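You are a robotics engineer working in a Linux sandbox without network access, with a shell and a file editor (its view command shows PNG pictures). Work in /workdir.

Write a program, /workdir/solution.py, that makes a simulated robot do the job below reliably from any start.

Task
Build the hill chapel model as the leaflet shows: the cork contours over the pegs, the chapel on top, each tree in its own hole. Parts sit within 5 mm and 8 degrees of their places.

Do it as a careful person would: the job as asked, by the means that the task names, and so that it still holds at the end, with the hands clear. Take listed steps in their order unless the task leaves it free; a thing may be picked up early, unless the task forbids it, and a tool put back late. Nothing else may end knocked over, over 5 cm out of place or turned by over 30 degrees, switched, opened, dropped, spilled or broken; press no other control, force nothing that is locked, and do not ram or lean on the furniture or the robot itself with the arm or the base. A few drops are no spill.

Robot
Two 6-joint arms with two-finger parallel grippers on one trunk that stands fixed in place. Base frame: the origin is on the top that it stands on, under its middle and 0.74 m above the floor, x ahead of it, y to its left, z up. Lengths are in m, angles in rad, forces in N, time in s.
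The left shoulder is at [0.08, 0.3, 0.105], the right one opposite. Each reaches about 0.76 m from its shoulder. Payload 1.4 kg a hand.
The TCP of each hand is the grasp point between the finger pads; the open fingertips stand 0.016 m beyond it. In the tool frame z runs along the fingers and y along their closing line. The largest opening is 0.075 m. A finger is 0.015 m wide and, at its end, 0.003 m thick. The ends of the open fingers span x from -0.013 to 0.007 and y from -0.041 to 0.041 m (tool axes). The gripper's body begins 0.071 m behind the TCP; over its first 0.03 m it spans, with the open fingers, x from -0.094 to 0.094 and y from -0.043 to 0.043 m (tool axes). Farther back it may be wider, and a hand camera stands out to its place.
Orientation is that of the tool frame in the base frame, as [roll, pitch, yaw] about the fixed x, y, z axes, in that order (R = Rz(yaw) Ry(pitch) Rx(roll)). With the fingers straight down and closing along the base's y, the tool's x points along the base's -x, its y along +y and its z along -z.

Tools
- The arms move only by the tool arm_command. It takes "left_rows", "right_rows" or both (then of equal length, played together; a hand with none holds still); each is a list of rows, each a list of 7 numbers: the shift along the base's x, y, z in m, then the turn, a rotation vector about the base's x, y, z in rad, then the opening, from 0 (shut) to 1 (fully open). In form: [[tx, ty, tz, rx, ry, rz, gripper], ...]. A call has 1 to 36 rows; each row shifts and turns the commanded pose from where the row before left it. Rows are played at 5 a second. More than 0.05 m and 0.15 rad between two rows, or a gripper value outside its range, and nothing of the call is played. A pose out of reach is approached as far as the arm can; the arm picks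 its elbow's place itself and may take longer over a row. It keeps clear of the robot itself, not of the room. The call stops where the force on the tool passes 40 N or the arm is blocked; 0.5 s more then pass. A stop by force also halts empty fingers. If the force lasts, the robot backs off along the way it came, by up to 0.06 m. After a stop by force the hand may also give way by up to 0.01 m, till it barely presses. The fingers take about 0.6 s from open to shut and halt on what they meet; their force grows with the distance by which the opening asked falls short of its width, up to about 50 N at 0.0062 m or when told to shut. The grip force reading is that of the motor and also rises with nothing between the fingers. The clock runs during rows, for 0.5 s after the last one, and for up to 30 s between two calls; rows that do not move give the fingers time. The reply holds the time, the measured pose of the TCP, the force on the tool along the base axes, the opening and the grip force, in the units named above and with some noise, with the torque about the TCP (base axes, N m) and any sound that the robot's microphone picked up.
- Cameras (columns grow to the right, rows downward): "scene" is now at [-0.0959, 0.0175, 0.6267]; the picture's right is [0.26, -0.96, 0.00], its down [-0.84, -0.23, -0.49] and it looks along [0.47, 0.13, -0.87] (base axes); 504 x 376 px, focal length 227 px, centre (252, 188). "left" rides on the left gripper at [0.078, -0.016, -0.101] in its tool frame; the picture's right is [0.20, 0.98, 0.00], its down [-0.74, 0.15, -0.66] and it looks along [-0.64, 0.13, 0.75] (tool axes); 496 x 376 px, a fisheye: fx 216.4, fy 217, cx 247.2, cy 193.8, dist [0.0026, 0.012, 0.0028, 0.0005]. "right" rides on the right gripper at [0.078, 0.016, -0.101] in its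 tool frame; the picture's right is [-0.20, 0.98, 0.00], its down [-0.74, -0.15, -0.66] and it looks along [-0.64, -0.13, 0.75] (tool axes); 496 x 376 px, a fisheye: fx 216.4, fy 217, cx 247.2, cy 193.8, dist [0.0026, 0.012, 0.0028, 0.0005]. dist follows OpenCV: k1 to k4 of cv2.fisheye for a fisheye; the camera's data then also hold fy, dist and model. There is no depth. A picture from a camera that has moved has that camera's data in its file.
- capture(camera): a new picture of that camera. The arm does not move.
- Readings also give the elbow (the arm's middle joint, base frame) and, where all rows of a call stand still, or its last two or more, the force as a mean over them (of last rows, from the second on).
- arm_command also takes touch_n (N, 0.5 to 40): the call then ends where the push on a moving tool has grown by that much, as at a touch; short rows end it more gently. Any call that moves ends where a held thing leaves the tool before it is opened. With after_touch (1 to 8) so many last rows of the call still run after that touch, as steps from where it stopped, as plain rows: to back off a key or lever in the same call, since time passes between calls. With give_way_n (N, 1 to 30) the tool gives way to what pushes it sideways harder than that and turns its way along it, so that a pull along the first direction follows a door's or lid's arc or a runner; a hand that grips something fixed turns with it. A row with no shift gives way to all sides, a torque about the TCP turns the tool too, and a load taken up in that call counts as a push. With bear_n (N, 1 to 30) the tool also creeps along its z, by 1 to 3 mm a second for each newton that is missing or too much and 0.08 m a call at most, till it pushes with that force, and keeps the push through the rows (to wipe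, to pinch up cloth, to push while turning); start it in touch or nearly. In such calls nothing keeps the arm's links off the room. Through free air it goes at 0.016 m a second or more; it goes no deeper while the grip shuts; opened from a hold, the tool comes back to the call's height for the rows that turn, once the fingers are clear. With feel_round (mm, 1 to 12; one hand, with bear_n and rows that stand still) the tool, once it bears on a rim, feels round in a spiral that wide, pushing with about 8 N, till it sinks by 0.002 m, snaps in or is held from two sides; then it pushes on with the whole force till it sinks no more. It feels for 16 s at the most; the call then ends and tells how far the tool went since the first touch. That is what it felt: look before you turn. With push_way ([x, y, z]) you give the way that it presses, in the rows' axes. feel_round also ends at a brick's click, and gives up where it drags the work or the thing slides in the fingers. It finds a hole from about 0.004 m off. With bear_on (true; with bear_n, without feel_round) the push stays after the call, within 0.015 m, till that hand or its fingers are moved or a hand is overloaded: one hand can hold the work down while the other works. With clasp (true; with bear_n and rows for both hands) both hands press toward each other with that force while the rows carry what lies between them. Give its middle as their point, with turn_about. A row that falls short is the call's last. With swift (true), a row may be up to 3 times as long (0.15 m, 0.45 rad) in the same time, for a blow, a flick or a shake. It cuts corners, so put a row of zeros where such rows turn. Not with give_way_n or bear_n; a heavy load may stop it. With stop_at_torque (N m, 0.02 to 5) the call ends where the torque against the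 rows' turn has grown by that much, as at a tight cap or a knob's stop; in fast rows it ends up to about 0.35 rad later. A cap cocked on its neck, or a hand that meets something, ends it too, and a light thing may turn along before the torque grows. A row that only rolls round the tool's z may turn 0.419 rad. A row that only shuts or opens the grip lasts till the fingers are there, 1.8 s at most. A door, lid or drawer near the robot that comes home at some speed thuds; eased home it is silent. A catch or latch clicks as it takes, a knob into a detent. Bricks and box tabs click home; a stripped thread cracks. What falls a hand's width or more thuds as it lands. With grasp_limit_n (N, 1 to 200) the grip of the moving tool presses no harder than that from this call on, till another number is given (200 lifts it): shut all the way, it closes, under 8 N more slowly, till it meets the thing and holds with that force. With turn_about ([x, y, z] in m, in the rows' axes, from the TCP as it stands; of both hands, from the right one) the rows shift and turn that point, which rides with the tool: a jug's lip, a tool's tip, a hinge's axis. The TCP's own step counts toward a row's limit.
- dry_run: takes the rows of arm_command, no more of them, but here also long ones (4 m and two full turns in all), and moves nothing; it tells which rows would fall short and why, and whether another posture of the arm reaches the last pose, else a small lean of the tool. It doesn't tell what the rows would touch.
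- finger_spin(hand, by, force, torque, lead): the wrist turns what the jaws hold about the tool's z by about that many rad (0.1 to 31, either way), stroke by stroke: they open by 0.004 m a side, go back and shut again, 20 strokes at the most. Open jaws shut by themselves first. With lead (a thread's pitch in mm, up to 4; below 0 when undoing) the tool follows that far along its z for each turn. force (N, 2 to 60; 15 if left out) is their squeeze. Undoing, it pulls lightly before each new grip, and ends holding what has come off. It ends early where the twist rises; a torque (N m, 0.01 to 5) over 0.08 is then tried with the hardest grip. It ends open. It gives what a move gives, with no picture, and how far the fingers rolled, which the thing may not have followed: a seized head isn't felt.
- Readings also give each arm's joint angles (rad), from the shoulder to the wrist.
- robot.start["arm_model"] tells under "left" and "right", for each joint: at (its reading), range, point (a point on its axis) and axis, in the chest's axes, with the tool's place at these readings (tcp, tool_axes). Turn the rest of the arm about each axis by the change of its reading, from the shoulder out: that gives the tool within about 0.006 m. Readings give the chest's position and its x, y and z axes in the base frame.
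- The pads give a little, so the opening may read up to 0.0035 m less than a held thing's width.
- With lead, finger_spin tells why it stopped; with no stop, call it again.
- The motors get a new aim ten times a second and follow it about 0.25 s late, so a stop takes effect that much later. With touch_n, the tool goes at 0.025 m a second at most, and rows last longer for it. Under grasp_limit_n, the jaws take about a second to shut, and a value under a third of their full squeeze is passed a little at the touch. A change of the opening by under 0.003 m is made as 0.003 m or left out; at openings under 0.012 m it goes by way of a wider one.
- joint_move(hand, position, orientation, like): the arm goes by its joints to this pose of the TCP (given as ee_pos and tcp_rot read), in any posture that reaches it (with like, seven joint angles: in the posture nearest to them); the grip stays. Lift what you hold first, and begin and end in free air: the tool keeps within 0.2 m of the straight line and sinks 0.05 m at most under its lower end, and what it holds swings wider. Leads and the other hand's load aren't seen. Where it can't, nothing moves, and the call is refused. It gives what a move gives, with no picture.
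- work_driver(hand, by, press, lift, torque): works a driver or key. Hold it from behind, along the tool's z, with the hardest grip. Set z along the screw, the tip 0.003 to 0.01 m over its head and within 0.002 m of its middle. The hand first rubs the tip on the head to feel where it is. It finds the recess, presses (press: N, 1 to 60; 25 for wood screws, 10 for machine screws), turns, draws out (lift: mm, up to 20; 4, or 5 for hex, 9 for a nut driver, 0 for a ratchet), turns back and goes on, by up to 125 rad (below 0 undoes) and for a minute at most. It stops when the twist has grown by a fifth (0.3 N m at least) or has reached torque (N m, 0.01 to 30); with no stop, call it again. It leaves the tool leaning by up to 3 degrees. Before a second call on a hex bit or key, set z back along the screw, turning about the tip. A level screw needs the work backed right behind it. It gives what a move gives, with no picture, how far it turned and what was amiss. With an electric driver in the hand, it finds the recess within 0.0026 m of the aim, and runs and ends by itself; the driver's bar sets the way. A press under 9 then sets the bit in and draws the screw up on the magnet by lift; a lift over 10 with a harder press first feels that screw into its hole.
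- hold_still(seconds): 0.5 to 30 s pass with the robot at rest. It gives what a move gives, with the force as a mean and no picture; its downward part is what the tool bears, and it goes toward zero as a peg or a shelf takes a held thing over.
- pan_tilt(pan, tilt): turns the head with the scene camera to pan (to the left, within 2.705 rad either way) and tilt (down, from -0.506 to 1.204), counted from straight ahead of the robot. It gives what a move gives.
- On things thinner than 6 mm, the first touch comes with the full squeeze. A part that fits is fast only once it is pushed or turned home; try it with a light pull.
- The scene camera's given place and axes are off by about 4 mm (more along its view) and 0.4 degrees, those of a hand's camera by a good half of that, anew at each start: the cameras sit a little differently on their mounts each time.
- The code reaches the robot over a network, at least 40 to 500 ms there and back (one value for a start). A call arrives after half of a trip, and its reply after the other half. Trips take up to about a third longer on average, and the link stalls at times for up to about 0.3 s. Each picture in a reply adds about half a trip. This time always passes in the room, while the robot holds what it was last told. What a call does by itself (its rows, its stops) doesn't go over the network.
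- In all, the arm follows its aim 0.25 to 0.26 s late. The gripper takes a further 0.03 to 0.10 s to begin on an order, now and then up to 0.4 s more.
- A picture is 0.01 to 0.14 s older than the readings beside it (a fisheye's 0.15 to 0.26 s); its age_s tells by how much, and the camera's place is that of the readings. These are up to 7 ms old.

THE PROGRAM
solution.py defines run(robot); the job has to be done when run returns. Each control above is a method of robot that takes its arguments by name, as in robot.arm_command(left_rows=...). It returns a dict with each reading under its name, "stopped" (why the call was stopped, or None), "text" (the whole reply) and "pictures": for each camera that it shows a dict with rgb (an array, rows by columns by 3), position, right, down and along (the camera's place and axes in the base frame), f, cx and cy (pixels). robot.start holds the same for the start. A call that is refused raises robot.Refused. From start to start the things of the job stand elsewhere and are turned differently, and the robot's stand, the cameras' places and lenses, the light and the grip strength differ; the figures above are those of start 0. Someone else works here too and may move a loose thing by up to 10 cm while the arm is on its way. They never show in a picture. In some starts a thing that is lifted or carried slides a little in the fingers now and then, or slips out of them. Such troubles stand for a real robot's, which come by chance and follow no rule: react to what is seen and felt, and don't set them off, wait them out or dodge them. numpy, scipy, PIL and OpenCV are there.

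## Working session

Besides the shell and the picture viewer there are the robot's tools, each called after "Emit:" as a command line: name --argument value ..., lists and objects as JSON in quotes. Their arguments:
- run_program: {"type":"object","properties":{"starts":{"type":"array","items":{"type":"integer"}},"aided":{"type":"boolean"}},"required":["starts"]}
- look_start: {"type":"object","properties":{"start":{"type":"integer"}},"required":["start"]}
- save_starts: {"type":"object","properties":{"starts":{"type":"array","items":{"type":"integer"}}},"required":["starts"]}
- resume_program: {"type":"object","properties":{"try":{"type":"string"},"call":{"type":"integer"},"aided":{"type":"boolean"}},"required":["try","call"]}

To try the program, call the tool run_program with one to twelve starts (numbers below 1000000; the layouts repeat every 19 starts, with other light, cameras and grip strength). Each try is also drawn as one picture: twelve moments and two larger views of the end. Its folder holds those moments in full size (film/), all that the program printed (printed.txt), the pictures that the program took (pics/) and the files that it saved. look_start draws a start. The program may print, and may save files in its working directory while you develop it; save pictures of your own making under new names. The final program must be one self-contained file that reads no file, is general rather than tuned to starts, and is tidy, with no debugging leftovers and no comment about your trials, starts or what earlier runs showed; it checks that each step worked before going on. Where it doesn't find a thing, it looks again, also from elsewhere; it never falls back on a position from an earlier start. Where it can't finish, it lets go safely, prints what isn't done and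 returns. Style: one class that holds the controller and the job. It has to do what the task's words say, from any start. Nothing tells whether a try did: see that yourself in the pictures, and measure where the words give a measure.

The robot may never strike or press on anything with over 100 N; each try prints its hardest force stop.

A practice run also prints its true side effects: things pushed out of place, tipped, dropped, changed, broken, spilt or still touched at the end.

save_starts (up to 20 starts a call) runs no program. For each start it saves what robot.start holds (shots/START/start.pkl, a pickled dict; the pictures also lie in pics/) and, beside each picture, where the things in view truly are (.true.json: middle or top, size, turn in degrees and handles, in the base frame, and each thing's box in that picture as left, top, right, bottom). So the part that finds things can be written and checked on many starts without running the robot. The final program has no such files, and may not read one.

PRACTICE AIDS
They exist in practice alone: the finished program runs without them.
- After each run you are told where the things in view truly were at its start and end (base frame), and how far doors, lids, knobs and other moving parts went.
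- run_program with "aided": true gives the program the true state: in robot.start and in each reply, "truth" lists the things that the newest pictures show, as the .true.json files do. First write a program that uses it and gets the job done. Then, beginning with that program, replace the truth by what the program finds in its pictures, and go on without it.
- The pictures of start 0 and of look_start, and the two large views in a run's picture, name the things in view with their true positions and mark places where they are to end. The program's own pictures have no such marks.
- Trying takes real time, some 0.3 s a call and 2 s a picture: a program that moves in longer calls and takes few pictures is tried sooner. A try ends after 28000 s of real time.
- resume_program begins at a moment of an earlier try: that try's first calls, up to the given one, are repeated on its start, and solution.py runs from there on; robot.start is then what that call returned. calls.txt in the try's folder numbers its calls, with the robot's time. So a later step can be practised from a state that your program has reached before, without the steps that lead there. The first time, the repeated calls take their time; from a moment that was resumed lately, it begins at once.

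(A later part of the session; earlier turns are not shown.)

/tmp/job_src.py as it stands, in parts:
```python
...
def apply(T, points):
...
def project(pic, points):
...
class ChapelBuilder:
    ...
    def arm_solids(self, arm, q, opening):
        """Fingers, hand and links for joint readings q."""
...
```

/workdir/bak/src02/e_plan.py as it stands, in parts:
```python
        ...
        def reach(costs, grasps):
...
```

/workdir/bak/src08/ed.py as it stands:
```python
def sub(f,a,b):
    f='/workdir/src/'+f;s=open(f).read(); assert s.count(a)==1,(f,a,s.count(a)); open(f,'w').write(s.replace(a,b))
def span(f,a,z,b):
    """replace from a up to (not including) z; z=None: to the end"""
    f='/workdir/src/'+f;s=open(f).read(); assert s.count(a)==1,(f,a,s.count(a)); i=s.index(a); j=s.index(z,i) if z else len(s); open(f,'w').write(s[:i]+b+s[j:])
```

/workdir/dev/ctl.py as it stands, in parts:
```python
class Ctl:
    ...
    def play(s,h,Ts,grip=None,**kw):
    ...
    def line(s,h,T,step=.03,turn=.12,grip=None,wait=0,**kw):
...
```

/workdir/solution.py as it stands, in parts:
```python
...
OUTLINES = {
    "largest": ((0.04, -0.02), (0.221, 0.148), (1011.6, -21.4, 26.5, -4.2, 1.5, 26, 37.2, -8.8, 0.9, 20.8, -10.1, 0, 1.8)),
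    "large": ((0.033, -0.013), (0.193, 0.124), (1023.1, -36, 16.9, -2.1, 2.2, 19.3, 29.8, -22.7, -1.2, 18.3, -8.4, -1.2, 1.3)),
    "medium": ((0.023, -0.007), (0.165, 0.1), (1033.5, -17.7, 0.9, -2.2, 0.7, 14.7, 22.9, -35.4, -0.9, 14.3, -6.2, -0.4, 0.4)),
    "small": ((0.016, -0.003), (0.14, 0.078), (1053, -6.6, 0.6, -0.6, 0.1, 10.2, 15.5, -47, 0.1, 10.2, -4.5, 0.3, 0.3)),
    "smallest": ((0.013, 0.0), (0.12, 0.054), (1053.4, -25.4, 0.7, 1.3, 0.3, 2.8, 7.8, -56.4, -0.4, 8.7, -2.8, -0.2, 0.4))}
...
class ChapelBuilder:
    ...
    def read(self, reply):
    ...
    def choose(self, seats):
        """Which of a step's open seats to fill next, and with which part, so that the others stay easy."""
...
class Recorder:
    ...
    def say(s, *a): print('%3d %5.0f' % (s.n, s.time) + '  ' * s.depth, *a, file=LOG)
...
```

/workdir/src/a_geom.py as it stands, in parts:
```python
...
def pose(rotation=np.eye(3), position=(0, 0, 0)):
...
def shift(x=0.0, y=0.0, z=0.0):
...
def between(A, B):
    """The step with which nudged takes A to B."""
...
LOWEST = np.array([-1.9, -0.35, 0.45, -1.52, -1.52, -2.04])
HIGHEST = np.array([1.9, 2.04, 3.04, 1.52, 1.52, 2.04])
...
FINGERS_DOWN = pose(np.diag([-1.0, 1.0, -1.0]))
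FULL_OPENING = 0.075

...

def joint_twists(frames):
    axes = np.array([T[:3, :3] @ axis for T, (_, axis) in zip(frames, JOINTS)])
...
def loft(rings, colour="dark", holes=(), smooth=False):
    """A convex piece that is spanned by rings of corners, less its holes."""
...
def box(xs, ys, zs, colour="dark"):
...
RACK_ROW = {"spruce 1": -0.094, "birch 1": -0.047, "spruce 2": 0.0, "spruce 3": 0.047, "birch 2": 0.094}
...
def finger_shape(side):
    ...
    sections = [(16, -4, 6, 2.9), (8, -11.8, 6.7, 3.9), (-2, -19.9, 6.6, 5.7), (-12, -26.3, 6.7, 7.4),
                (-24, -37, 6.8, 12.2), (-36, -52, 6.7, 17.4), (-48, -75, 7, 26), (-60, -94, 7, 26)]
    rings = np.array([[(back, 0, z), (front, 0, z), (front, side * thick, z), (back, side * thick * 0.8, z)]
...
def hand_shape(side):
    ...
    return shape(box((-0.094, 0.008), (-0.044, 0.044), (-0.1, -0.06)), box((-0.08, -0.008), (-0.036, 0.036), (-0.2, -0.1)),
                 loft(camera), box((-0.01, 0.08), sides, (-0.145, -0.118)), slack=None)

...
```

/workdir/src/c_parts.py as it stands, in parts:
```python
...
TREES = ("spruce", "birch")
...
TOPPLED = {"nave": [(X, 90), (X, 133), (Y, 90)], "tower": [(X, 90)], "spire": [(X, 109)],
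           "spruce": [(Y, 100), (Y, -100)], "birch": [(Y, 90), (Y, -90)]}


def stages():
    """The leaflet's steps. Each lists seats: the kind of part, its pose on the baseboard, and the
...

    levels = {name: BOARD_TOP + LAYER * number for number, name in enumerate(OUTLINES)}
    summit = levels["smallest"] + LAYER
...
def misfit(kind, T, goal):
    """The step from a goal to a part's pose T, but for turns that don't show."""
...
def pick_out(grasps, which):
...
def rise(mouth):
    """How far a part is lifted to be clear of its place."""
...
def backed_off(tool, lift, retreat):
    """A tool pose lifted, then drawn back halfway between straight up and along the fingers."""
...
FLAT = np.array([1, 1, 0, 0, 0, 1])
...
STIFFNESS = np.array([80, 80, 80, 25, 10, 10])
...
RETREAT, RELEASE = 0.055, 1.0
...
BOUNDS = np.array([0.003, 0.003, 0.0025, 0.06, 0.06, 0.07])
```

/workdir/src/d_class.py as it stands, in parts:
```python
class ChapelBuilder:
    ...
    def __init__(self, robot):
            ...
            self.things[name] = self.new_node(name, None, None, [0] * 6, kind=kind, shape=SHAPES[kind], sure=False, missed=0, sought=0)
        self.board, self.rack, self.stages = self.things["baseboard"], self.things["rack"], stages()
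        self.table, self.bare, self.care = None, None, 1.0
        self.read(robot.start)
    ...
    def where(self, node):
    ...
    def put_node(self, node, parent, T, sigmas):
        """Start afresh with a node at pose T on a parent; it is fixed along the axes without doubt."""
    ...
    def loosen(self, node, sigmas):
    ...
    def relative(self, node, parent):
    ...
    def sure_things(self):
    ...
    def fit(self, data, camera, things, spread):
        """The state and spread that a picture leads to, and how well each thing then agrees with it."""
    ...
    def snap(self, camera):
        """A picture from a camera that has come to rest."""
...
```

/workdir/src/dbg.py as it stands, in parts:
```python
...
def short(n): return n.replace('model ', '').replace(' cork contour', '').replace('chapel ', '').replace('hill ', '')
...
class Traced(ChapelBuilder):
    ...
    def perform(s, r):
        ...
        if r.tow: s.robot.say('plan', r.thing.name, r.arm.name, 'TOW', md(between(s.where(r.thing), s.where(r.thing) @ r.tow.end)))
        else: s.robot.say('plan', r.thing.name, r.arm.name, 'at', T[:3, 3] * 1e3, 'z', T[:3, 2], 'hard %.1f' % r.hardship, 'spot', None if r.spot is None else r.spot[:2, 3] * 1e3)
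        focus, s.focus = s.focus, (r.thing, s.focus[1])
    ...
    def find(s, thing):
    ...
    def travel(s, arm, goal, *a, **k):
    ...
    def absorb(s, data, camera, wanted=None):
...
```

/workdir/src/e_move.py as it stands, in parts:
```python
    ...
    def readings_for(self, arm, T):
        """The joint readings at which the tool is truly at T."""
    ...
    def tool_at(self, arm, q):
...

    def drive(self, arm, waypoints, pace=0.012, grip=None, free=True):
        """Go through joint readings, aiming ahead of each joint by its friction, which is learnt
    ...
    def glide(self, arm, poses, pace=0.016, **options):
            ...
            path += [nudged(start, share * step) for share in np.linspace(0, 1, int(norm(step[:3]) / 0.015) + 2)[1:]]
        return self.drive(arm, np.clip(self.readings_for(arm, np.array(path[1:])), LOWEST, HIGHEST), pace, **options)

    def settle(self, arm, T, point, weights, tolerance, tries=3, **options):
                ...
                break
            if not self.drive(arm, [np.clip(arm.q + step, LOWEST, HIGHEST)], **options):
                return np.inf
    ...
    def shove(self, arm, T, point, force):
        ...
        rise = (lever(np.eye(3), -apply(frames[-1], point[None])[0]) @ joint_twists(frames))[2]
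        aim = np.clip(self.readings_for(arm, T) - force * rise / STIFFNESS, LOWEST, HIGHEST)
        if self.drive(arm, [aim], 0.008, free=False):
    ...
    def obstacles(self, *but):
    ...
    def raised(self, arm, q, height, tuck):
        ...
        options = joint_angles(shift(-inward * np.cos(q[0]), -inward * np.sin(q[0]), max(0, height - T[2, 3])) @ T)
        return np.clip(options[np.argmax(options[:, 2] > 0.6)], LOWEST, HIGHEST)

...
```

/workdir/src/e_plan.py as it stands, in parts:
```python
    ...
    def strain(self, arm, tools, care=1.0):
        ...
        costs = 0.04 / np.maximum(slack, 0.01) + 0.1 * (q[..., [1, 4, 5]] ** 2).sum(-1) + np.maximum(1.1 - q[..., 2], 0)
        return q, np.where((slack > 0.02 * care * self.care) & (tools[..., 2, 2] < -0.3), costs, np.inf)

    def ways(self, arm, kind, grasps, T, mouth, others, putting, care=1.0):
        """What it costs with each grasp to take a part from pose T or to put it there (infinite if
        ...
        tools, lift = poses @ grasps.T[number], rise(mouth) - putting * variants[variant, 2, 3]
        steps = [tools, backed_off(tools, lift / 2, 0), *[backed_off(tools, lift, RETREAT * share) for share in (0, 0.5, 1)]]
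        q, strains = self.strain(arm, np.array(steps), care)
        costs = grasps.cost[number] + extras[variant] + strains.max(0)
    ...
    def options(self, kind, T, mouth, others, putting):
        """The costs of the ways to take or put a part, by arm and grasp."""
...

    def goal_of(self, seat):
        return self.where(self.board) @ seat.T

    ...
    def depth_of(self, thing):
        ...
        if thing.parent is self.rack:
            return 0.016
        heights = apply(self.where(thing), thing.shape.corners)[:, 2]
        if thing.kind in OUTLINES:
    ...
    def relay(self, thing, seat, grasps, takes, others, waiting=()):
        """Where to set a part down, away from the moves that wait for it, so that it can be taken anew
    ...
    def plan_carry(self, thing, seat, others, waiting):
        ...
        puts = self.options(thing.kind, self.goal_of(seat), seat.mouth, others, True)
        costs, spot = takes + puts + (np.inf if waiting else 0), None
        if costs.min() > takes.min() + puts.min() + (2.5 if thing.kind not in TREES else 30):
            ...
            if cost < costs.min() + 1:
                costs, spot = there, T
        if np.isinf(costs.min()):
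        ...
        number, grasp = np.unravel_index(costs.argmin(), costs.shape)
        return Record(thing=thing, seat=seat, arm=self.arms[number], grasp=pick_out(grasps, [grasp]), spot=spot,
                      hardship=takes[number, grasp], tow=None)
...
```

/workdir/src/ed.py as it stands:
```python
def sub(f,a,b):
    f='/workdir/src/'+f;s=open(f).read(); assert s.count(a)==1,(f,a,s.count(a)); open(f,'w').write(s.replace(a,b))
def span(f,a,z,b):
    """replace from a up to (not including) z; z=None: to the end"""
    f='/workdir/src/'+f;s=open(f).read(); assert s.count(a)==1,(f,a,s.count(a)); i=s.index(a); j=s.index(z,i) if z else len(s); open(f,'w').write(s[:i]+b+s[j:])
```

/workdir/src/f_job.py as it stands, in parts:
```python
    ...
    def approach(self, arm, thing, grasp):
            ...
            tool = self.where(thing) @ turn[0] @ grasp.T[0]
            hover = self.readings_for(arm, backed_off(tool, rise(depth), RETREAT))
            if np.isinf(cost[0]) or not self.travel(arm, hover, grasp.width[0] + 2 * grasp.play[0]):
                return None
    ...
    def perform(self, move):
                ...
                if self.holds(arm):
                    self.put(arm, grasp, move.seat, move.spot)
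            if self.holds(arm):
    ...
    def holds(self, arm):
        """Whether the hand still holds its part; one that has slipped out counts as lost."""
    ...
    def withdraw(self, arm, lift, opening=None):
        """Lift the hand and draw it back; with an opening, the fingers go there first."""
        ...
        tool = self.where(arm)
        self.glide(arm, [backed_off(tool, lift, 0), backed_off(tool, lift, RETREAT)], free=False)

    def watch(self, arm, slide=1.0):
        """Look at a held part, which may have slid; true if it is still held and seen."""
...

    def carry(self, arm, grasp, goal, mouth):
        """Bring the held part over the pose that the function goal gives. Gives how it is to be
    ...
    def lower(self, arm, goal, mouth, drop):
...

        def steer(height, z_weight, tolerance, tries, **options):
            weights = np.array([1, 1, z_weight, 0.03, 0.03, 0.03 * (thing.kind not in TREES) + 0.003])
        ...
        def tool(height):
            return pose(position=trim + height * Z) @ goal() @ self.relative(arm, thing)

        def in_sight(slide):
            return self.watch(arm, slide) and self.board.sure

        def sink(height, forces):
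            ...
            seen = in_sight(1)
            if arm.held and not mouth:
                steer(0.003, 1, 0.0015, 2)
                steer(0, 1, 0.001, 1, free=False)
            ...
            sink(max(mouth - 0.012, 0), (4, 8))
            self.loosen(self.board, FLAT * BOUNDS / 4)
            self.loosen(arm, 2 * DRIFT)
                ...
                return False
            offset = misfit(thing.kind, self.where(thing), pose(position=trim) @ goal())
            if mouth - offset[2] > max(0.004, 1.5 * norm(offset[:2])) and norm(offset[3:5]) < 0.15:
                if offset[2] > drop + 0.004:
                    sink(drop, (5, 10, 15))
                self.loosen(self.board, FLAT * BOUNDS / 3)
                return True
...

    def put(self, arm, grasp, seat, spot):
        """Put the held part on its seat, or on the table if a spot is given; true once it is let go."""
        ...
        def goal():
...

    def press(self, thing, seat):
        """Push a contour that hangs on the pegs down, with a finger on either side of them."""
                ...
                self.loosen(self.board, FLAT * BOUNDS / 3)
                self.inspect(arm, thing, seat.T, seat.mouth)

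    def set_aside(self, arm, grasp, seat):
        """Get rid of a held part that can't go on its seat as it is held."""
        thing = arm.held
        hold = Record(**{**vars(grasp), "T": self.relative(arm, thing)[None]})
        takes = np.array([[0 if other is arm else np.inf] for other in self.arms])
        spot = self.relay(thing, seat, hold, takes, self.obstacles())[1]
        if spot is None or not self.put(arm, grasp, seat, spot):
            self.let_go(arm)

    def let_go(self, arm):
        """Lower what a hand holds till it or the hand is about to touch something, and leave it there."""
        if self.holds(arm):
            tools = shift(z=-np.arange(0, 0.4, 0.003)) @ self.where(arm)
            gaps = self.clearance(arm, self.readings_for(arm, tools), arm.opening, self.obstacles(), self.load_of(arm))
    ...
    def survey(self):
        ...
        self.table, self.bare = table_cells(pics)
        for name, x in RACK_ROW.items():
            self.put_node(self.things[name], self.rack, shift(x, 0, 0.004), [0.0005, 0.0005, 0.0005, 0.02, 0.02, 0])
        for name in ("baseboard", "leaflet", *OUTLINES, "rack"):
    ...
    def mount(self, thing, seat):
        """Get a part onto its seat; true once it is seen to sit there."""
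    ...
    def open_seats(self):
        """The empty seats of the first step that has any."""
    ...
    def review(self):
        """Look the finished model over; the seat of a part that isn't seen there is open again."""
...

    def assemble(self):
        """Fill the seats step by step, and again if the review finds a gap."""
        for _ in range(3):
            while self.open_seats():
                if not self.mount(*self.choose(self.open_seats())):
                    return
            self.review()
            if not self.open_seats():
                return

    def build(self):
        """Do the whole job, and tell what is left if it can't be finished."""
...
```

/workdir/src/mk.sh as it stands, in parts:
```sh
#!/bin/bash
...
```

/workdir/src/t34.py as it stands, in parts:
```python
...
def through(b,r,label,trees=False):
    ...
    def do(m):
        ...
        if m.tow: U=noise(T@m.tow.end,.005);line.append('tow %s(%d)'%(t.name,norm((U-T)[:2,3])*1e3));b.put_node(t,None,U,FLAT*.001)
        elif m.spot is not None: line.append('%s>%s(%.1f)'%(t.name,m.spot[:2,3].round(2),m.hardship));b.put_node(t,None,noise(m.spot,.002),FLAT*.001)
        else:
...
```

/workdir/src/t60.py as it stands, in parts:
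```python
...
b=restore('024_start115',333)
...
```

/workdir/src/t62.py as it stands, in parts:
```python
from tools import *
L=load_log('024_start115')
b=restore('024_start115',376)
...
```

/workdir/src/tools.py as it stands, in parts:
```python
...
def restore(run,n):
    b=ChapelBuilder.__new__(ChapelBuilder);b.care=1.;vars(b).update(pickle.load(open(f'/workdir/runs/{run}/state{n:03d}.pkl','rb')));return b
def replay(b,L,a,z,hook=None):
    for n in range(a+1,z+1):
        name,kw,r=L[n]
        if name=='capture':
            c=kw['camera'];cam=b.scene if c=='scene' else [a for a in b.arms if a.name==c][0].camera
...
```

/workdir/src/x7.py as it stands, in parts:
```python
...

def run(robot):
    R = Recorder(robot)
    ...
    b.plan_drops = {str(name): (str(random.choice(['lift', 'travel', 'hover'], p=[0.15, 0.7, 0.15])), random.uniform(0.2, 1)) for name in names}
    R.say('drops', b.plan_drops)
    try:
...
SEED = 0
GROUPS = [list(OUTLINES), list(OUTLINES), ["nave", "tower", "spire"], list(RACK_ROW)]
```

```bash
cd /workdir/src; export OMP_NUM_THREADS=1; (python3 t34.py "[1,14,24,29,34,39,44,49]" trees > /tmp/base34.txt 2>&1 &) ; sleep 8
cat > /tmp/e.py <<'E'
from ed import *
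sub('a_geom.py','''def joint_twists(frames):''','''def bent(q, least=LOWEST[2]):
    """Joint angles within their limits. With too straight an elbow, the hand keeps its direction and stays short."""
    return np.clip(q + np.maximum(least - q[..., 2:3], 0) * (0, -0.49, 1, -0.51, 0, 0), LOWEST, HIGHEST)


def joint_twists(frames):''')
sub('a_geom.py','''loft(camera), box((-0.01, 0.08), sides, (-0.145, -0.118)), slack=None)''','''box((-0.094, -0.075), (-0.044, 0.044), (-0.06, -0.047)), loft(camera), box((-0.01, 0.08), sides, (-0.145, -0.118)), slack=None)''')
sub('e_move.py','np.clip(self.readings_for(arm, np.array(path[1:])), LOWEST, HIGHEST)','bent(self.readings_for(arm, np.array(path[1:])))')
sub('e_move.py','np.clip(arm.q + step, LOWEST, HIGHEST)','bent(arm.q + step)')
sub('e_move.py','np.clip(self.readings_for(arm, T) - force * rise / STIFFNESS, LOWEST, HIGHEST)','bent(self.readings_for(arm, T) - force * rise / STIFFNESS)')
sub('e_move.py','np.clip(options[np.argmax(options[:, 2] > 0.6)], LOWEST, HIGHEST)','bent(options[np.argmax(options[:, 2] > EASY_ELBOW)])')
sub('a_geom.py','FULL_OPENING = 0.075','FULL_OPENING, EASY_ELBOW = 0.075, 0.65')
sub('e_move.py','''    def drive(self''','''    def hover(self, arm, tool, lift, retreat=RETREAT):
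        """The readings for a tool pose that is lifted and drawn back, but kept within easy reach."""
        return bent(self.readings_for(arm, backed_off(tool, lift, retreat)), EASY_ELBOW)

    def drive(self''')
sub('e_plan.py','''        return q, np.where((slack > 0.02 * care * self.care) & (tools[..., 2, 2] < -0.3), costs, np.inf)''',
'''        within = (slack > 0.02 * care * self.care) & (q[..., 2] > LOWEST[2] + 0.1 * np.sqrt(care * self.care))
        return q, np.where(within & (tools[..., 2, 2] < -0.3), costs, np.inf)''')
sub('e_plan.py','''        steps = [tools, backed_off(tools, lift / 2, 0), *[backed_off(tools, lift, RETREAT * share) for share in (0, 0.5, 1)]]
''','''        steps = [backed_off(tools, share * lift, 0) for share in (0, 0.5, 1)]
        steps += [self.tool_at(arm, self.hover(arm, tools, lift, share * RETREAT)) for share in (0.5, 1)]
''')
sub('c_parts.py','''"spruce": [(Y, 100), (Y, -100)], "birch": [(Y, 90), (Y, -90)]}''','''"spruce": [(Y, 104), (Y, -104)], "birch": [(Y, 76), (Y, -76)]}''')
span('c_parts.py','def stages():','    levels = {','''def place(base, T, mouth=0.0, **fields):
    """Where a part can be put: its pose on a base (None: the table), and the height above that
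    pose at which it first meets its peg or hole."""
    return Record(base=base, T=T, mouth=mouth, **fields)


def stages(board):
    """The leaflet's steps. Each lists its seats, the places on the baseboard for one kind of part."""
    def seat(kind, x, y, z, mouth):
        return place(board, shift(x, y, z), mouth, name=f"{kind} at ({x:.3f}, {y:.3f})", kind=kind, part=None)

''')
sub('d_class.py','''        self.board, self.rack, self.stages = self.things["baseboard"], self.things["rack"], stages()
''','''        self.board, self.rack = self.things["baseboard"], self.things["rack"]
        self.slots = {name: place(self.rack, shift(x, 0, 0.004), 0.016) for name, x in RACK_ROW.items()}
        self.stages = stages(self.board)
''')
sub('e_plan.py','''    def goal_of(self, seat):
        return self.where(self.board) @ seat.T''','''    def goal_of(self, target):
        return self.where(target.base) @ target.T''')
sub('e_plan.py','''            return 0.016
''','''            return self.slots[thing.name].mouth
''')
sub('e_plan.py','costs, spot = takes + puts + (np.inf if waiting else 0), None','costs, target = takes + puts + (np.inf if waiting else 0), seat')
sub('e_plan.py','costs, spot = there, T','costs, target = there, place(None, T)')
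sub('e_plan.py','grasp=pick_out(grasps, [grasp]), spot=spot,','grasp=pick_out(grasps, [grasp]), target=target,')
f='f_job.py'
sub(f,'''            hover = self.readings_for(arm, backed_off(tool, rise(depth), RETREAT))
            if np.isinf(cost[0]) or not self.travel(arm, hover, grasp.width[0] + 2 * grasp.play[0]):''',
'''            if np.isinf(cost[0]) or not self.travel(arm, self.hover(arm, tool, rise(depth)), grasp.width[0] + 2 * grasp.play[0]):''')
sub(f,'self.put(arm, grasp, move.seat, move.spot)','self.put(arm, grasp, move.target)')
sub(f,'''[backed_off(tool, lift, 0), backed_off(tool, lift, RETREAT)], free=False)''','''[backed_off(tool, lift, 0), self.tool_at(arm, self.hover(arm, tool, lift))], free=False)''')
span(f,'    def carry(','        def steer(','''    def carry(self, arm, grasp, target):
        """Bring the held part over a place. Gives that place, turned as suits the hand, with the height
        from which the part may be let fall; or None."""
        thing, base = arm.held, target.base
        for _ in range(4):
            hold = Record(**{**vars(grasp), "T": self.relative(arm, thing)[None]})
            cost, variant = self.ways(arm, thing.kind, hold, self.goal_of(target), target.mouth, self.obstacles(), True, 0)
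            turned = place(base, target.T @ pose(variant[0, :3, :3]), target.mouth, drop=variant[0, 2, 3])
            tool = self.goal_of(turned) @ hold.T[0]
            if np.isinf(cost[0]):
                return None
            arrived = self.travel(arm, self.hover(arm, tool, rise(target.mouth)))
            if not (self.watch(arm, 2) or (arm.held and not base)):
                return None
            if base and not base.sure:
                if not self.find(base):
                    return None
            elif arrived and (abs(between(tool, self.goal_of(turned) @ self.relative(arm, thing))) < 2 * BOUNDS).all():
                return turned
        return None

    def lower(self, arm, target):
        """Line the held part up over a place and bring it down; true once it is on."""
        thing, base, mouth, trim = arm.held, target.base, target.mouth, np.zeros(3)

''')
sub(f,'@ goal() @ self.relative(arm, thing)\n\n        def in_sight','@ self.goal_of(target) @ self.relative(arm, thing)\n\n        def in_sight')
sub(f,'return self.watch(arm, slide) and self.board.sure','return self.watch(arm, slide) and (not base or base.sure)')
sub(f,'if arm.held and not mouth:\n                steer','if arm.held and not base:\n                steer')
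sub(f,'self.loosen(self.board, FLAT * BOUNDS / 4)','self.loosen(base, FLAT * BOUNDS / 4)')
sub(f,'pose(position=trim) @ goal())','pose(position=trim) @ self.goal_of(target))')
sub(f,'''                if offset[2] > drop + 0.004:
                    sink(drop, (5, 10, 15))
                self.loosen(self.board, FLAT * BOUNDS / 3)''','''                if offset[2] > target.drop + 0.004:
                    sink(target.drop, (5, 10, 15))
                self.loosen(base, FLAT * BOUNDS / 3)''')
span(f,'    def put(','    def press(','''    def put(self, arm, grasp, target):
        """Put the held part in a place; true once it is let go."""
        thing, target = arm.held, self.carry(arm, grasp, target)
        if not target:
            return False
        on = self.lower(arm, target)
        offset = misfit(thing.kind, self.where(thing), self.goal_of(target))
        lift, height = max(rise(target.mouth) - max(offset[2], 0), 0), np.clip(offset[2], 0, target.mouth)
        if not on:
            arm.fumbles.append(arm.q)
            self.withdraw(arm, lift)
            return False
        arm.held = None
        self.withdraw(arm, lift, grasp.width[0] + RELEASE * grasp.play[0])
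        if target.base:
            self.inspect(arm, thing, target, height)
        else:
            self.put_node(thing, None, shift(*offset[:2]) @ target.T, BOUNDS / 2 * (FLAT if target.T[2, 2] > 0.9 else 1))
            thing.sure = thing.kind not in TREES
        return True

    def inspect(self, arm, thing, target, highest):
        """See how far down into its place a part has come."""
        data, trials = self.snap(arm.camera), []
        sigmas = np.array([0.0006, 0.0006, 0.002, 0.025, 0.025, 0.015])
        for height in np.arange(0, highest + 0.005, 0.005):
            self.put_node(thing, target.base, target.T @ shift(z=height), sigmas)
            share = self.fit(data, arm.camera, self.sure_things(), self.spread).pic.share[thing.name]
            trials.append((share if height else max(share, 0.3), -height))
        self.put_node(thing, target.base, target.T @ shift(z=-max(trials)[1]), sigmas)
        self.absorb(data, arm.camera, thing)

''')
sub(f,'self.inspect(arm, thing, seat.T, seat.mouth)','self.inspect(arm, thing, seat, seat.mouth)')
span(f,'    def set_aside(','    def let_go(','''    def set_aside(self, arm, grasp, seat):
        """Get rid of a held part that can't go on its seat as it is held. A tree goes back to the rack."""
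        thing = arm.held
        if thing.kind in TREES:
            self.put(arm, grasp, self.slots[thing.name])
        if self.holds(arm):
            hold = Record(**{**vars(grasp), "T": self.relative(arm, thing)[None]})
            takes = np.array([[0 if other is arm else np.inf] for other in self.arms])
            spot = self.relay(thing, seat, hold, takes, self.obstacles())[1]
            if spot is None or not self.put(arm, grasp, place(None, spot)):
                self.let_go(arm)

''')
sub(f,'''        for name, x in RACK_ROW.items():
            self.put_node(self.things[name], self.rack, shift(x, 0, 0.004), [0.0005, 0.0005, 0.0005, 0.02, 0.02, 0])''','''        for name, slot in self.slots.items():
            self.put_node(self.things[name], self.rack, slot.T, [0.0005, 0.0005, 0.0005, 0.02, 0.02, 0])''')
sub('dbg.py',"None if r.spot is None else r.spot[:2, 3] * 1e3","None if r.target.base else r.target.T[:2, 3] * 1e3")
sub('t34.py',"elif m.spot is not None: line.append('%s>%s(%.1f)'%(t.name,m.spot[:2,3].round(2),m.hardship));b.put_node(t,None,noise(m.spot,.002),FLAT*.001)","elif not m.target.base: line.append('%s>%s(%.1f)'%(t.name,m.target.T[:2,3].round(2),m.hardship));b.put_node(t,None,noise(m.target.T,.002),FLAT*.001)")
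sub('tools.py',"state{n:03d}.pkl','rb')));return b","""state{n:03d}.pkl','rb')))
    for st in b.stages:
        for s in st: s.base=b.board
    b.slots={name: place(b.rack, shift(x, 0, 0.004), 0.016) for name, x in RACK_ROW.items()}
    return b""")
E
PYTHONPATH=. python3 /tmp/e.py; python3 t60.py
```

```text
board 433.5 -66.3 0.0 0.0 0.0 3.5 rack 449.1 -236.6 0.0 0.0 0.0 0.3
spruce at (0.139, -0.025) [ 0.5738 -0.0825  0.03  ]
  spruce 2 1
    0 
    1 -29:3.6/5.1 -25:3.4/5.2 29:0.6/1.4
  spruce 2 0.3
    0 50:inf/3.2 55:inf/3.1 59:inf/3.5
    1 -29:3.6/5.1 -25:3.4/5.2 29:0.6/1.3 35:0.7/1.0 40:0.8/1.5 45:0.9/1.3 50:1.2/1.3 55:1.6/2.7 -50:inf/9.2
  spruce 3 1
    0 
    1 -29:3.6/5.1 -25:3.4/5.2 29:0.5/1.4
  spruce 3 0.3
    0 50:inf/3.2 55:inf/3.1 59:inf/3.5
    1 -29:3.6/5.1 -25:3.4/5.2 29:0.5/1.3 35:0.7/1.0 40:0.8/1.5 45:1.1/1.3 50:1.2/1.3 55:1.5/2.7 59:inf/2.7 -50:inf/9.2 65:inf/2.6
birch at (0.049, -0.086) [ 0.4873 -0.1489  0.03  ]
  birch 1 1
    0 
    1 -29:3.5/4.1 -25:3.3/3.7 -20:3.2/3.6 -14:3.0/3.5 -10:2.9/4.2 14:0.3/1.0 20:0.3/0.6 25:0.4/0.5 29:0.5/0.5 35:0.6/0.6 40:0.8/0.7 45:0.9/0.9 50:1.1/1.1 55:1.3/1.2 59:1.8/1.4 65:inf/1.9
  birch 1 0.3
    0 50:1.0/1.7 55:1.1/1.6 59:1.5/1.8
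    1 -29:3.5/3.9 -25:3.3/3.7 -20:3.2/3.6 -14:3.0/3.5 -10:2.9/4.2 14:0.3/1.0 20:0.3/0.6 25:0.4/0.5 29:0.5/0.5 35:0.6/0.6 40:0.8/0.7 45:0.9/0.9 50:1.1/1.1 55:1.3/1.2 59:1.6/1.4 65:inf/1.9 70:inf/2.2
  birch 2 1
    0 
    1 -29:3.9/4.1 -25:4.0/3.7 -20:5.1/3.6 -14:inf/3.5 -10:inf/4.2 14:1.1/1.0 20:0.7/0.6 25:0.4/0.5 29:0.4/0.5 35:0.5/0.6 40:0.7/0.7 45:0.8/0.9 50:1.1/1.1 55:1.3/1.2 59:1.7/1.4 65:inf/1.9
  birch 2 0.3
    0 50:inf/1.7 55:inf/1.6 59:inf/1.8
    1 -29:3.9/3.9 -25:4.0/3.7 -20:5.1/3.6 -14:inf/3.5 -10:inf/4.2 14:1.1/1.0 20:0.7/0.6 25:0.4/0.5 29:0.4/0.5 35:0.5/0.6 40:0.7/0.7 45:0.8/0.9 50:1.1/1.1 55:1.3/1.2 59:1.6/1.4 65:inf/1.9 70:inf/2.2
spruce at (0.088, -0.050) [ 0.5246 -0.111   0.04  ]
  spruce 2 1
    0 
    1 -29:3.6/4.2 -25:3.4/4.1 -20:3.2/4.5 35:0.7/4.1
  spruce 2 0.3
    0 
    1 -29:3.6/4.2 -25:3.4/4.1 -20:3.2/4.5 20:0.4/1.7 25:0.4/1.6 29:0.6/1.5 35:0.7/1.8 40:0.8/2.1 45:0.9/2.3 50:1.2/2.5 55:1.6/2.5 59:inf/2.5 65:inf/2.5
  spruce 3 1
    0 
    1 -29:3.6/4.2 -25:3.4/4.1 -20:3.3/4.5 35:0.7/4.1
  spruce 3 0.3
    0 
    1 -29:3.6/4.2 -25:3.4/4.1 -20:3.3/4.5 20:0.4/1.7 25:0.4/1.6 29:0.5/1.5 35:0.7/1.8 40:0.8/2.1 45:1.1/2.3 50:1.2/2.5 55:1.5/2.5 59:inf/2.5 65:inf/2.5
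birch at (-0.018, -0.061) [ 0.419  -0.1288  0.04  ]
  birch 1 1
    0 50:1.0/2.1 55:1.1/1.8 59:inf/1.8 -59:inf/6.3 65:inf/1.9 70:inf/2.2
    1 -29:3.5/3.9 -25:3.3/3.6 -20:3.2/3.5 -14:3.0/3.5 -10:2.9/3.7 35:0.6/0.8 40:0.8/0.9 45:0.9/1.0 50:1.1/1.2 55:1.3/1.4 59:1.8/1.6 65:inf/1.8 70:inf/2.6
  birch 1 0.3
    0 45:1.2/1.8 50:1.0/1.9 55:1.1/1.8 59:1.5/1.8 -59:inf/6.3 65:inf/1.9 70:inf/2.2
    1 -29:3.5/3.7 -25:3.3/3.6 -20:3.2/3.5 -14:3.0/3.4 -10:2.9/3.6 -5:2.9/5.6 10:0.3/1.2 14:0.3/0.8 20:0.3/0.7 25:0.4/0.6 29:0.5/0.7 35:0.6/0.8 40:0.8/0.8 45:0.9/1.0 50:1.1/1.2 55:1.3/1.4 59:1.6/1.6 65:inf/1.8 70:inf/2.6
  birch 2 1
    0 50:inf/2.1 55:inf/1.8 59:inf/1.8 -59:inf/6.3 65:inf/1.9 70:inf/2.2
    1 -29:3.9/3.9 -25:4.0/3.6 -20:5.1/3.5 -14:inf/3.5 -10:inf/3.7 35:0.5/0.8 40:0.7/0.9 45:0.8/1.0 50:1.1/1.2 55:1.3/1.4 59:1.7/1.6 65:inf/1.9 70:inf/2.6
  birch 2 0.3
    0 45:inf/1.8 50:inf/1.9 55:inf/1.8 59:inf/1.8 -59:inf/6.3 65:inf/1.9 70:inf/2.2
    1 -29:3.9/3.7 -25:4.0/3.6 -20:5.1/3.5 -14:inf/3.4 -10:inf/3.6 -5:inf/5.6 10:inf/1.2 14:1.1/0.8 20:0.7/0.7 25:0.4/0.6 29:0.4/0.7 35:0.5/0.8 40:0.7/0.8 45:0.8/1.0 50:1.1/1.2 55:1.3/1.4 59:1.6/1.6 65:inf/1.8 70:inf/2.6
```

```bash
cd /workdir/src; export OMP_NUM_THREADS=1; timeout 560 python3 t34.py "[1,14,24,29,34,39,44,49]" trees > /tmp/new34.txt 2>&1; cat /tmp/base34.txt; echo; cat /tmp/new34.txt
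```

```text
Traceback (most recent call last):
  File "/workdir/src/t34.py", line 56, in <module>
    print(i,' | '.join(through(b,r,i,len(sys.argv)>2)),'%.0fs'%(time.time()-t0),flush=True)
                       ~~~~~~~^^^^^^^^^^^^^^^^^^^^^^^
  File "/workdir/src/t34.py", line 42, in through
    m=b.next_move(t,seat)
  File "/tmp/job_src.py", line 1517, in next_move
    if move := self.foresee() or self.plan(thing, seat):
               ~~~~~~~~~~~~^^
  File "/tmp/job_src.py", line 1508, in foresee
    hill = self.due_before(self.seat_of(part))
  File "/tmp/job_src.py", line 1328, in due_before
    return [Record(shape=SHAPES[other.kind], T=self.goal_of(other)) for stage in earlier for other in stage if not other.part]
                                                                                 ^^^^^^^
  File "/tmp/job_src.py", line 1327, in <lambda>
    earlier = takewhile(lambda stage: seat not in stage, self.stages)
                                      ^^^^^^^^^^^^^^^^^
ValueError: The truth value of an array with more than one element is ambiguous. Use a.any() or a.all()
```

```bash
cd /workdir/src; export OMP_NUM_THREADS=1; cat > /tmp/e.py <<'E'
from ed import *
sub('c_parts.py','Record(base=base, T=T, mouth=mouth, **fields)','Record(**fields, base=base, T=T, mouth=mouth)')
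E
PYTHONPATH=. python3 /tmp/e.py; pgrep -af t34; cat /tmp/base34.txt; timeout 560 python3 t34.py "[1,14,24,29,34,39,44,49]" trees > /tmp/new34.txt 2>&1; cat /tmp/base34.txt; echo; cat /tmp/new34.txt
```

```text
1 small>[0.39 0.09](1.8) | tow largest(145) | largest>[0.18 0.16](1.6) | medium>[ 0.22 -0.07](1.1) | smallest>[ 0.26 -0.06](0.9) | spruce 2 hard 4.7 56s
14 tow largest(109) | largest>[0.36 0.19](1.6) | medium>[ 0.22 -0.04](1.0) | tow small(41) | smallest>[ 0.26 -0.21](2.2) | spruce 1 hard 4.6 34s
24 tow largest(83) | tow largest(42) | tow largest(15) | tow largest(23) | medium>[ 0.22 -0.04](1.0) | small>[0.3  0.06](2.2) | smallest>[ 0.29 -0.16](1.1) | narrow 42s
29 tow largest(79) | largest>[0.19 0.1 ](2.3) | small>[0.3  0.04](1.1) | smallest>[ 0.25 -0.14](1.2) | narrow 35s
34 tow largest(91) | largest>[0.23 0.16](1.7) | medium>[ 0.22 -0.07](1.0) | smallest>[ 0.26 -0.16](1.5) | spruce 1 hard 4.6 33s
39 tow largest(42) | largest>[0.26 0.18](2.1) | medium>[ 0.22 -0.05](1.0) | tow small(108) | smallest>[ 0.26 -0.16](1.7) | narrow 51s
44 tow small(59) | small>[0.32 0.08](1.0) | tower>[ 0.29 -0.1 ](0.4) | tow largest(184) | tow largest(25) | smallest>[ 0.26 -0.26](1.5) | narrow 164s
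49 small>[0.46 0.08](1.8) | tow largest(187) | tow largest(41) | medium>[ 0.25 -0.05](1.1) | smallest>[ 0.29 -0.11](0.9) | narrow 50s

1 small>[0.39 0.09](1.8) | tow largest(145) | largest>[0.18 0.16](1.6) | medium>[ 0.22 -0.07](1.1) | smallest>[ 0.26 -0.06](1.2) | narrow 62s
14 spire>[0.36 0.04](0.9) | tow largest(118) | tow small(48) | tow largest(28) | tower>[0.29 0.04](0.4) | smallest>[ 0.26 -0.21](2.2) 57s
24 tow largest(62) | tow largest(29) | tow largest(33) | tow largest(21) | medium>[ 0.22 -0.04](1.0) | tow small(27) | small>[0.3  0.06](1.5) | smallest>[ 0.29 -0.16](1.1) 52s
29 tow largest(79) | tow largest(120) | small>[0.28 0.1 ](1.1) | tower>[ 0.29 -0.  ](0.3) | tow largest(175) | smallest>[ 0.26 -0.14](1.2) 89s
34 tow largest(91) | largest>[0.23 0.16](1.7) | medium>[ 0.22 -0.07](1.0) | smallest>[ 0.26 -0.16](1.5) | narrow 38s
39 tow largest(59) | tow small(100) | small>[0.28 0.08](1.0) | tow largest(190) | largest>[0.25 0.26](2.0) | nave>[0.26 0.02](0.4) | smallest>[ 0.26 -0.18](1.7) | narrow 76s
44 tow small(59) | small>[0.32 0.08](1.0) | tower>[ 0.29 -0.1 ](0.4) | tow largest(184) | tow largest(25) | smallest>[ 0.26 -0.26](1.5) | narrow 163s
```

```bash
cd /workdir/src; export OMP_NUM_THREADS=1; cat > t63.py <<'E'
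from tools import *
ims=[]
for run,st,n in (('024_start115',374,375),('024_start115',351,352),('024_start115',28,29),('024_start115',59,60)):
    L=load_log(run);b=restore(run,st)
    def hook(k,pic,r):
        arm=b.arms[1];S=b.arm_solids(arm,arm.q,arm.opening)[:3]
        u=project(pic,apply(b.where(arm),np.array([[-.02,0,-.06]])))[0].astype(int)
        raw=cv2.resize(gam(pic.rgb,.55),None,fx=5,fy=5,interpolation=cv2.INTER_CUBIC)
        im=wire(pic,S,5,raw.copy())
        y0,x0=max(0,u[1]-50)*5,max(0,u[0]-50)*5
        ims.append(np.hstack([cv2.resize(x[y0:y0+500,x0:x0+500],(400,400)) for x in (raw,im)]))
    replay(b,L,st,n,hook)
cv2.imwrite('/workdir/v/c45.png',np.vstack([np.hstack(ims[:2]),np.hstack(ims[2:4])]))
E
python3 t63.py
```

```text
(no output)
```

View /workdir/v/c45.png

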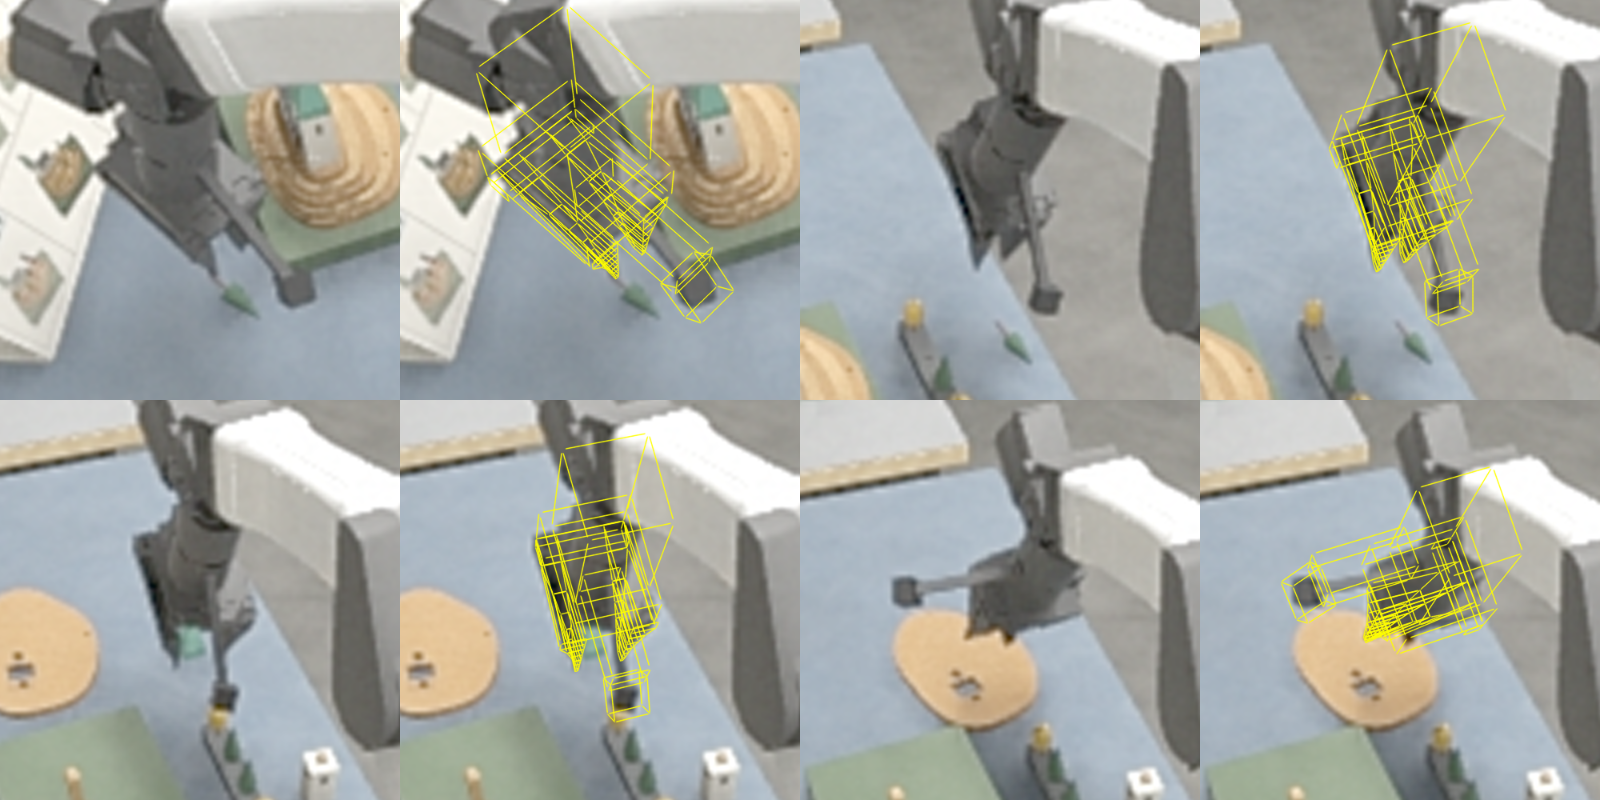

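```bash
cd /workdir/src; export OMP_NUM_THREADS=1; cat > /tmp/e.py <<'E'
from ed import *
sub('a_geom.py','''box((-0.094, -0.075), (-0.044, 0.044), (-0.06, -0.047)), loft(camera)''','''loft(camera)''')
sub('a_geom.py','(-48, -75, 7, 26)','(-47, -94, 7, 22)')
E
PYTHONPATH=. python3 /tmp/e.py; (timeout 560 python3 t34.py "[1,14,24,29]" trees > /tmp/new34.txt 2>&1 &  timeout 560 python3 t34.py "[34,39,44,49]" trees > /tmp/new34b.txt 2>&1; wait); cat /tmp/new34.txt /tmp/new34b.txt
```

```text
1 small>[0.39 0.09](1.8) | tow largest(145) | largest>[0.18 0.16](1.6) | medium>[ 0.22 -0.07](1.1) | smallest>[ 0.26 -0.06](0.9) | narrow 62s
14 spire>[0.36 0.04](0.9) | tow largest(118) | tow small(48) | tow largest(28) | tower>[0.29 0.04](0.4) | smallest>[ 0.26 -0.21](2.2) 57s
24 tow largest(83) | tow largest(24) | tow largest(33) | medium>[ 0.22 -0.04](1.0) | tow small(44) | small>[0.3  0.06](1.4) | smallest>[ 0.29 -0.16](1.1) 48s
29 tow largest(79) | tow largest(120) | small>[0.28 0.1 ](1.1) | tower>[ 0.29 -0.  ](0.3) | tow largest(175) | smallest>[ 0.25 -0.14](1.2) 80s
34 tow largest(91) | largest>[0.23 0.16](1.7) | medium>[ 0.22 -0.07](1.0) | smallest>[ 0.26 -0.16](1.5) | narrow 36s
39 tow largest(42) | largest>[0.26 0.18](2.1) | tow small(112) | nave>[0.26 0.02](0.4) | smallest>[ 0.26 -0.14](1.7) | narrow 55s
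44 tow small(59) | small>[0.32 0.08](1.0) | tower>[ 0.29 -0.1 ](0.4) | tow largest(184) | tow largest(25) | smallest>[ 0.26 -0.26](1.5) | narrow 147s
49 small>[0.46 0.08](1.8) | tow largest(187) | tow largest(41) | medium>[ 0.25 -0.05](1.1) | smallest>[ 0.29 -0.11](1.1) | narrow 52s
```

```bash
cd /workdir/src; export OMP_NUM_THREADS=1; cat > /tmp/e.py <<'E'
from ed import *
span('f_job.py','    def assemble(','    def build(','''    def assemble(self):
        """Fill the seats step by step and review the result; give up at the third setback."""
        setbacks = 0
        while self.open_seats() and setbacks < 3:
            if not self.mount(*self.choose(self.open_seats())):
                setbacks += 1
            elif not self.open_seats():
                self.review()
                setbacks += bool(self.open_seats())

''')
E
PYTHONPATH=. python3 /tmp/e.py
python3 - <<'E'
s=open('/workdir/src/x7.py').read()
s=s.replace('''def run(robot):''','''    def carry(s, arm, grasp, target):
        if target.base is s.board and s.refusals.get(arm.held.name, 0) > 0:
            s.refusals[arm.held.name] -= 1
            return None
        return super().carry(arm, grasp, target)


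def run(robot):''').replace("    R.say('drops'","    b.refusals = {str(name): 2 for name in random.choice(list(RACK_ROW), 2, replace=False)}\n    R.say('drops'").replace('GROUPS = [list(OUTLINES), list(OUTLINES), ["nave", "tower", "spire"], list(RACK_ROW)]','GROUPS = [list(RACK_ROW)]').replace("        return False\n\n\n    def carry","        return False\n\n    def carry")
open('/workdir/src/x8.py','w').write(s)
E
./mk.sh x8.py; tail -32 ../solution.py
```

```text
        cut = np.array([np.interp(at, length, column) for column in q.T])
        super().drive(arm, [*q[1:][length[1:] < at], cut], pace, None, free)
        s.robot.say('DROP', arm.held.name, now, 'at', s.middle_of(arm.held) * 1e3)
        super().drive(arm, [], grip=min(arm.width + 0.012, 0.075))
        super().drive(arm, [], grip=0)
        return False

    def carry(s, arm, grasp, target):
        if target.base is s.board and s.refusals.get(arm.held.name, 0) > 0:
            s.refusals[arm.held.name] -= 1
            return None
        return super().carry(arm, grasp, target)


def run(robot):
    R = Recorder(robot)
    random = np.random.default_rng(int(np.asarray(robot.start['pictures']['scene']['rgb']).sum()) + SEED)
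    b = Dropper(R)
    names = [random.choice(group) for group in GROUPS]
    b.plan_drops = {str(name): (str(random.choice(['lift', 'travel', 'hover'], p=[0.15, 0.7, 0.15])), random.uniform(0.2, 1)) for name in names}
    b.refusals = {str(name): 2 for name in random.choice(list(RACK_ROW), 2, replace=False)}
    R.say('drops', b.plan_drops)
    try:
        b.build()
    except Exception:
        traceback.print_exc(file=LOG); print(traceback.format_exc()[-400:])
    finally:
        R.save()


SEED = 0
GROUPS = [list(RACK_ROW)]
```

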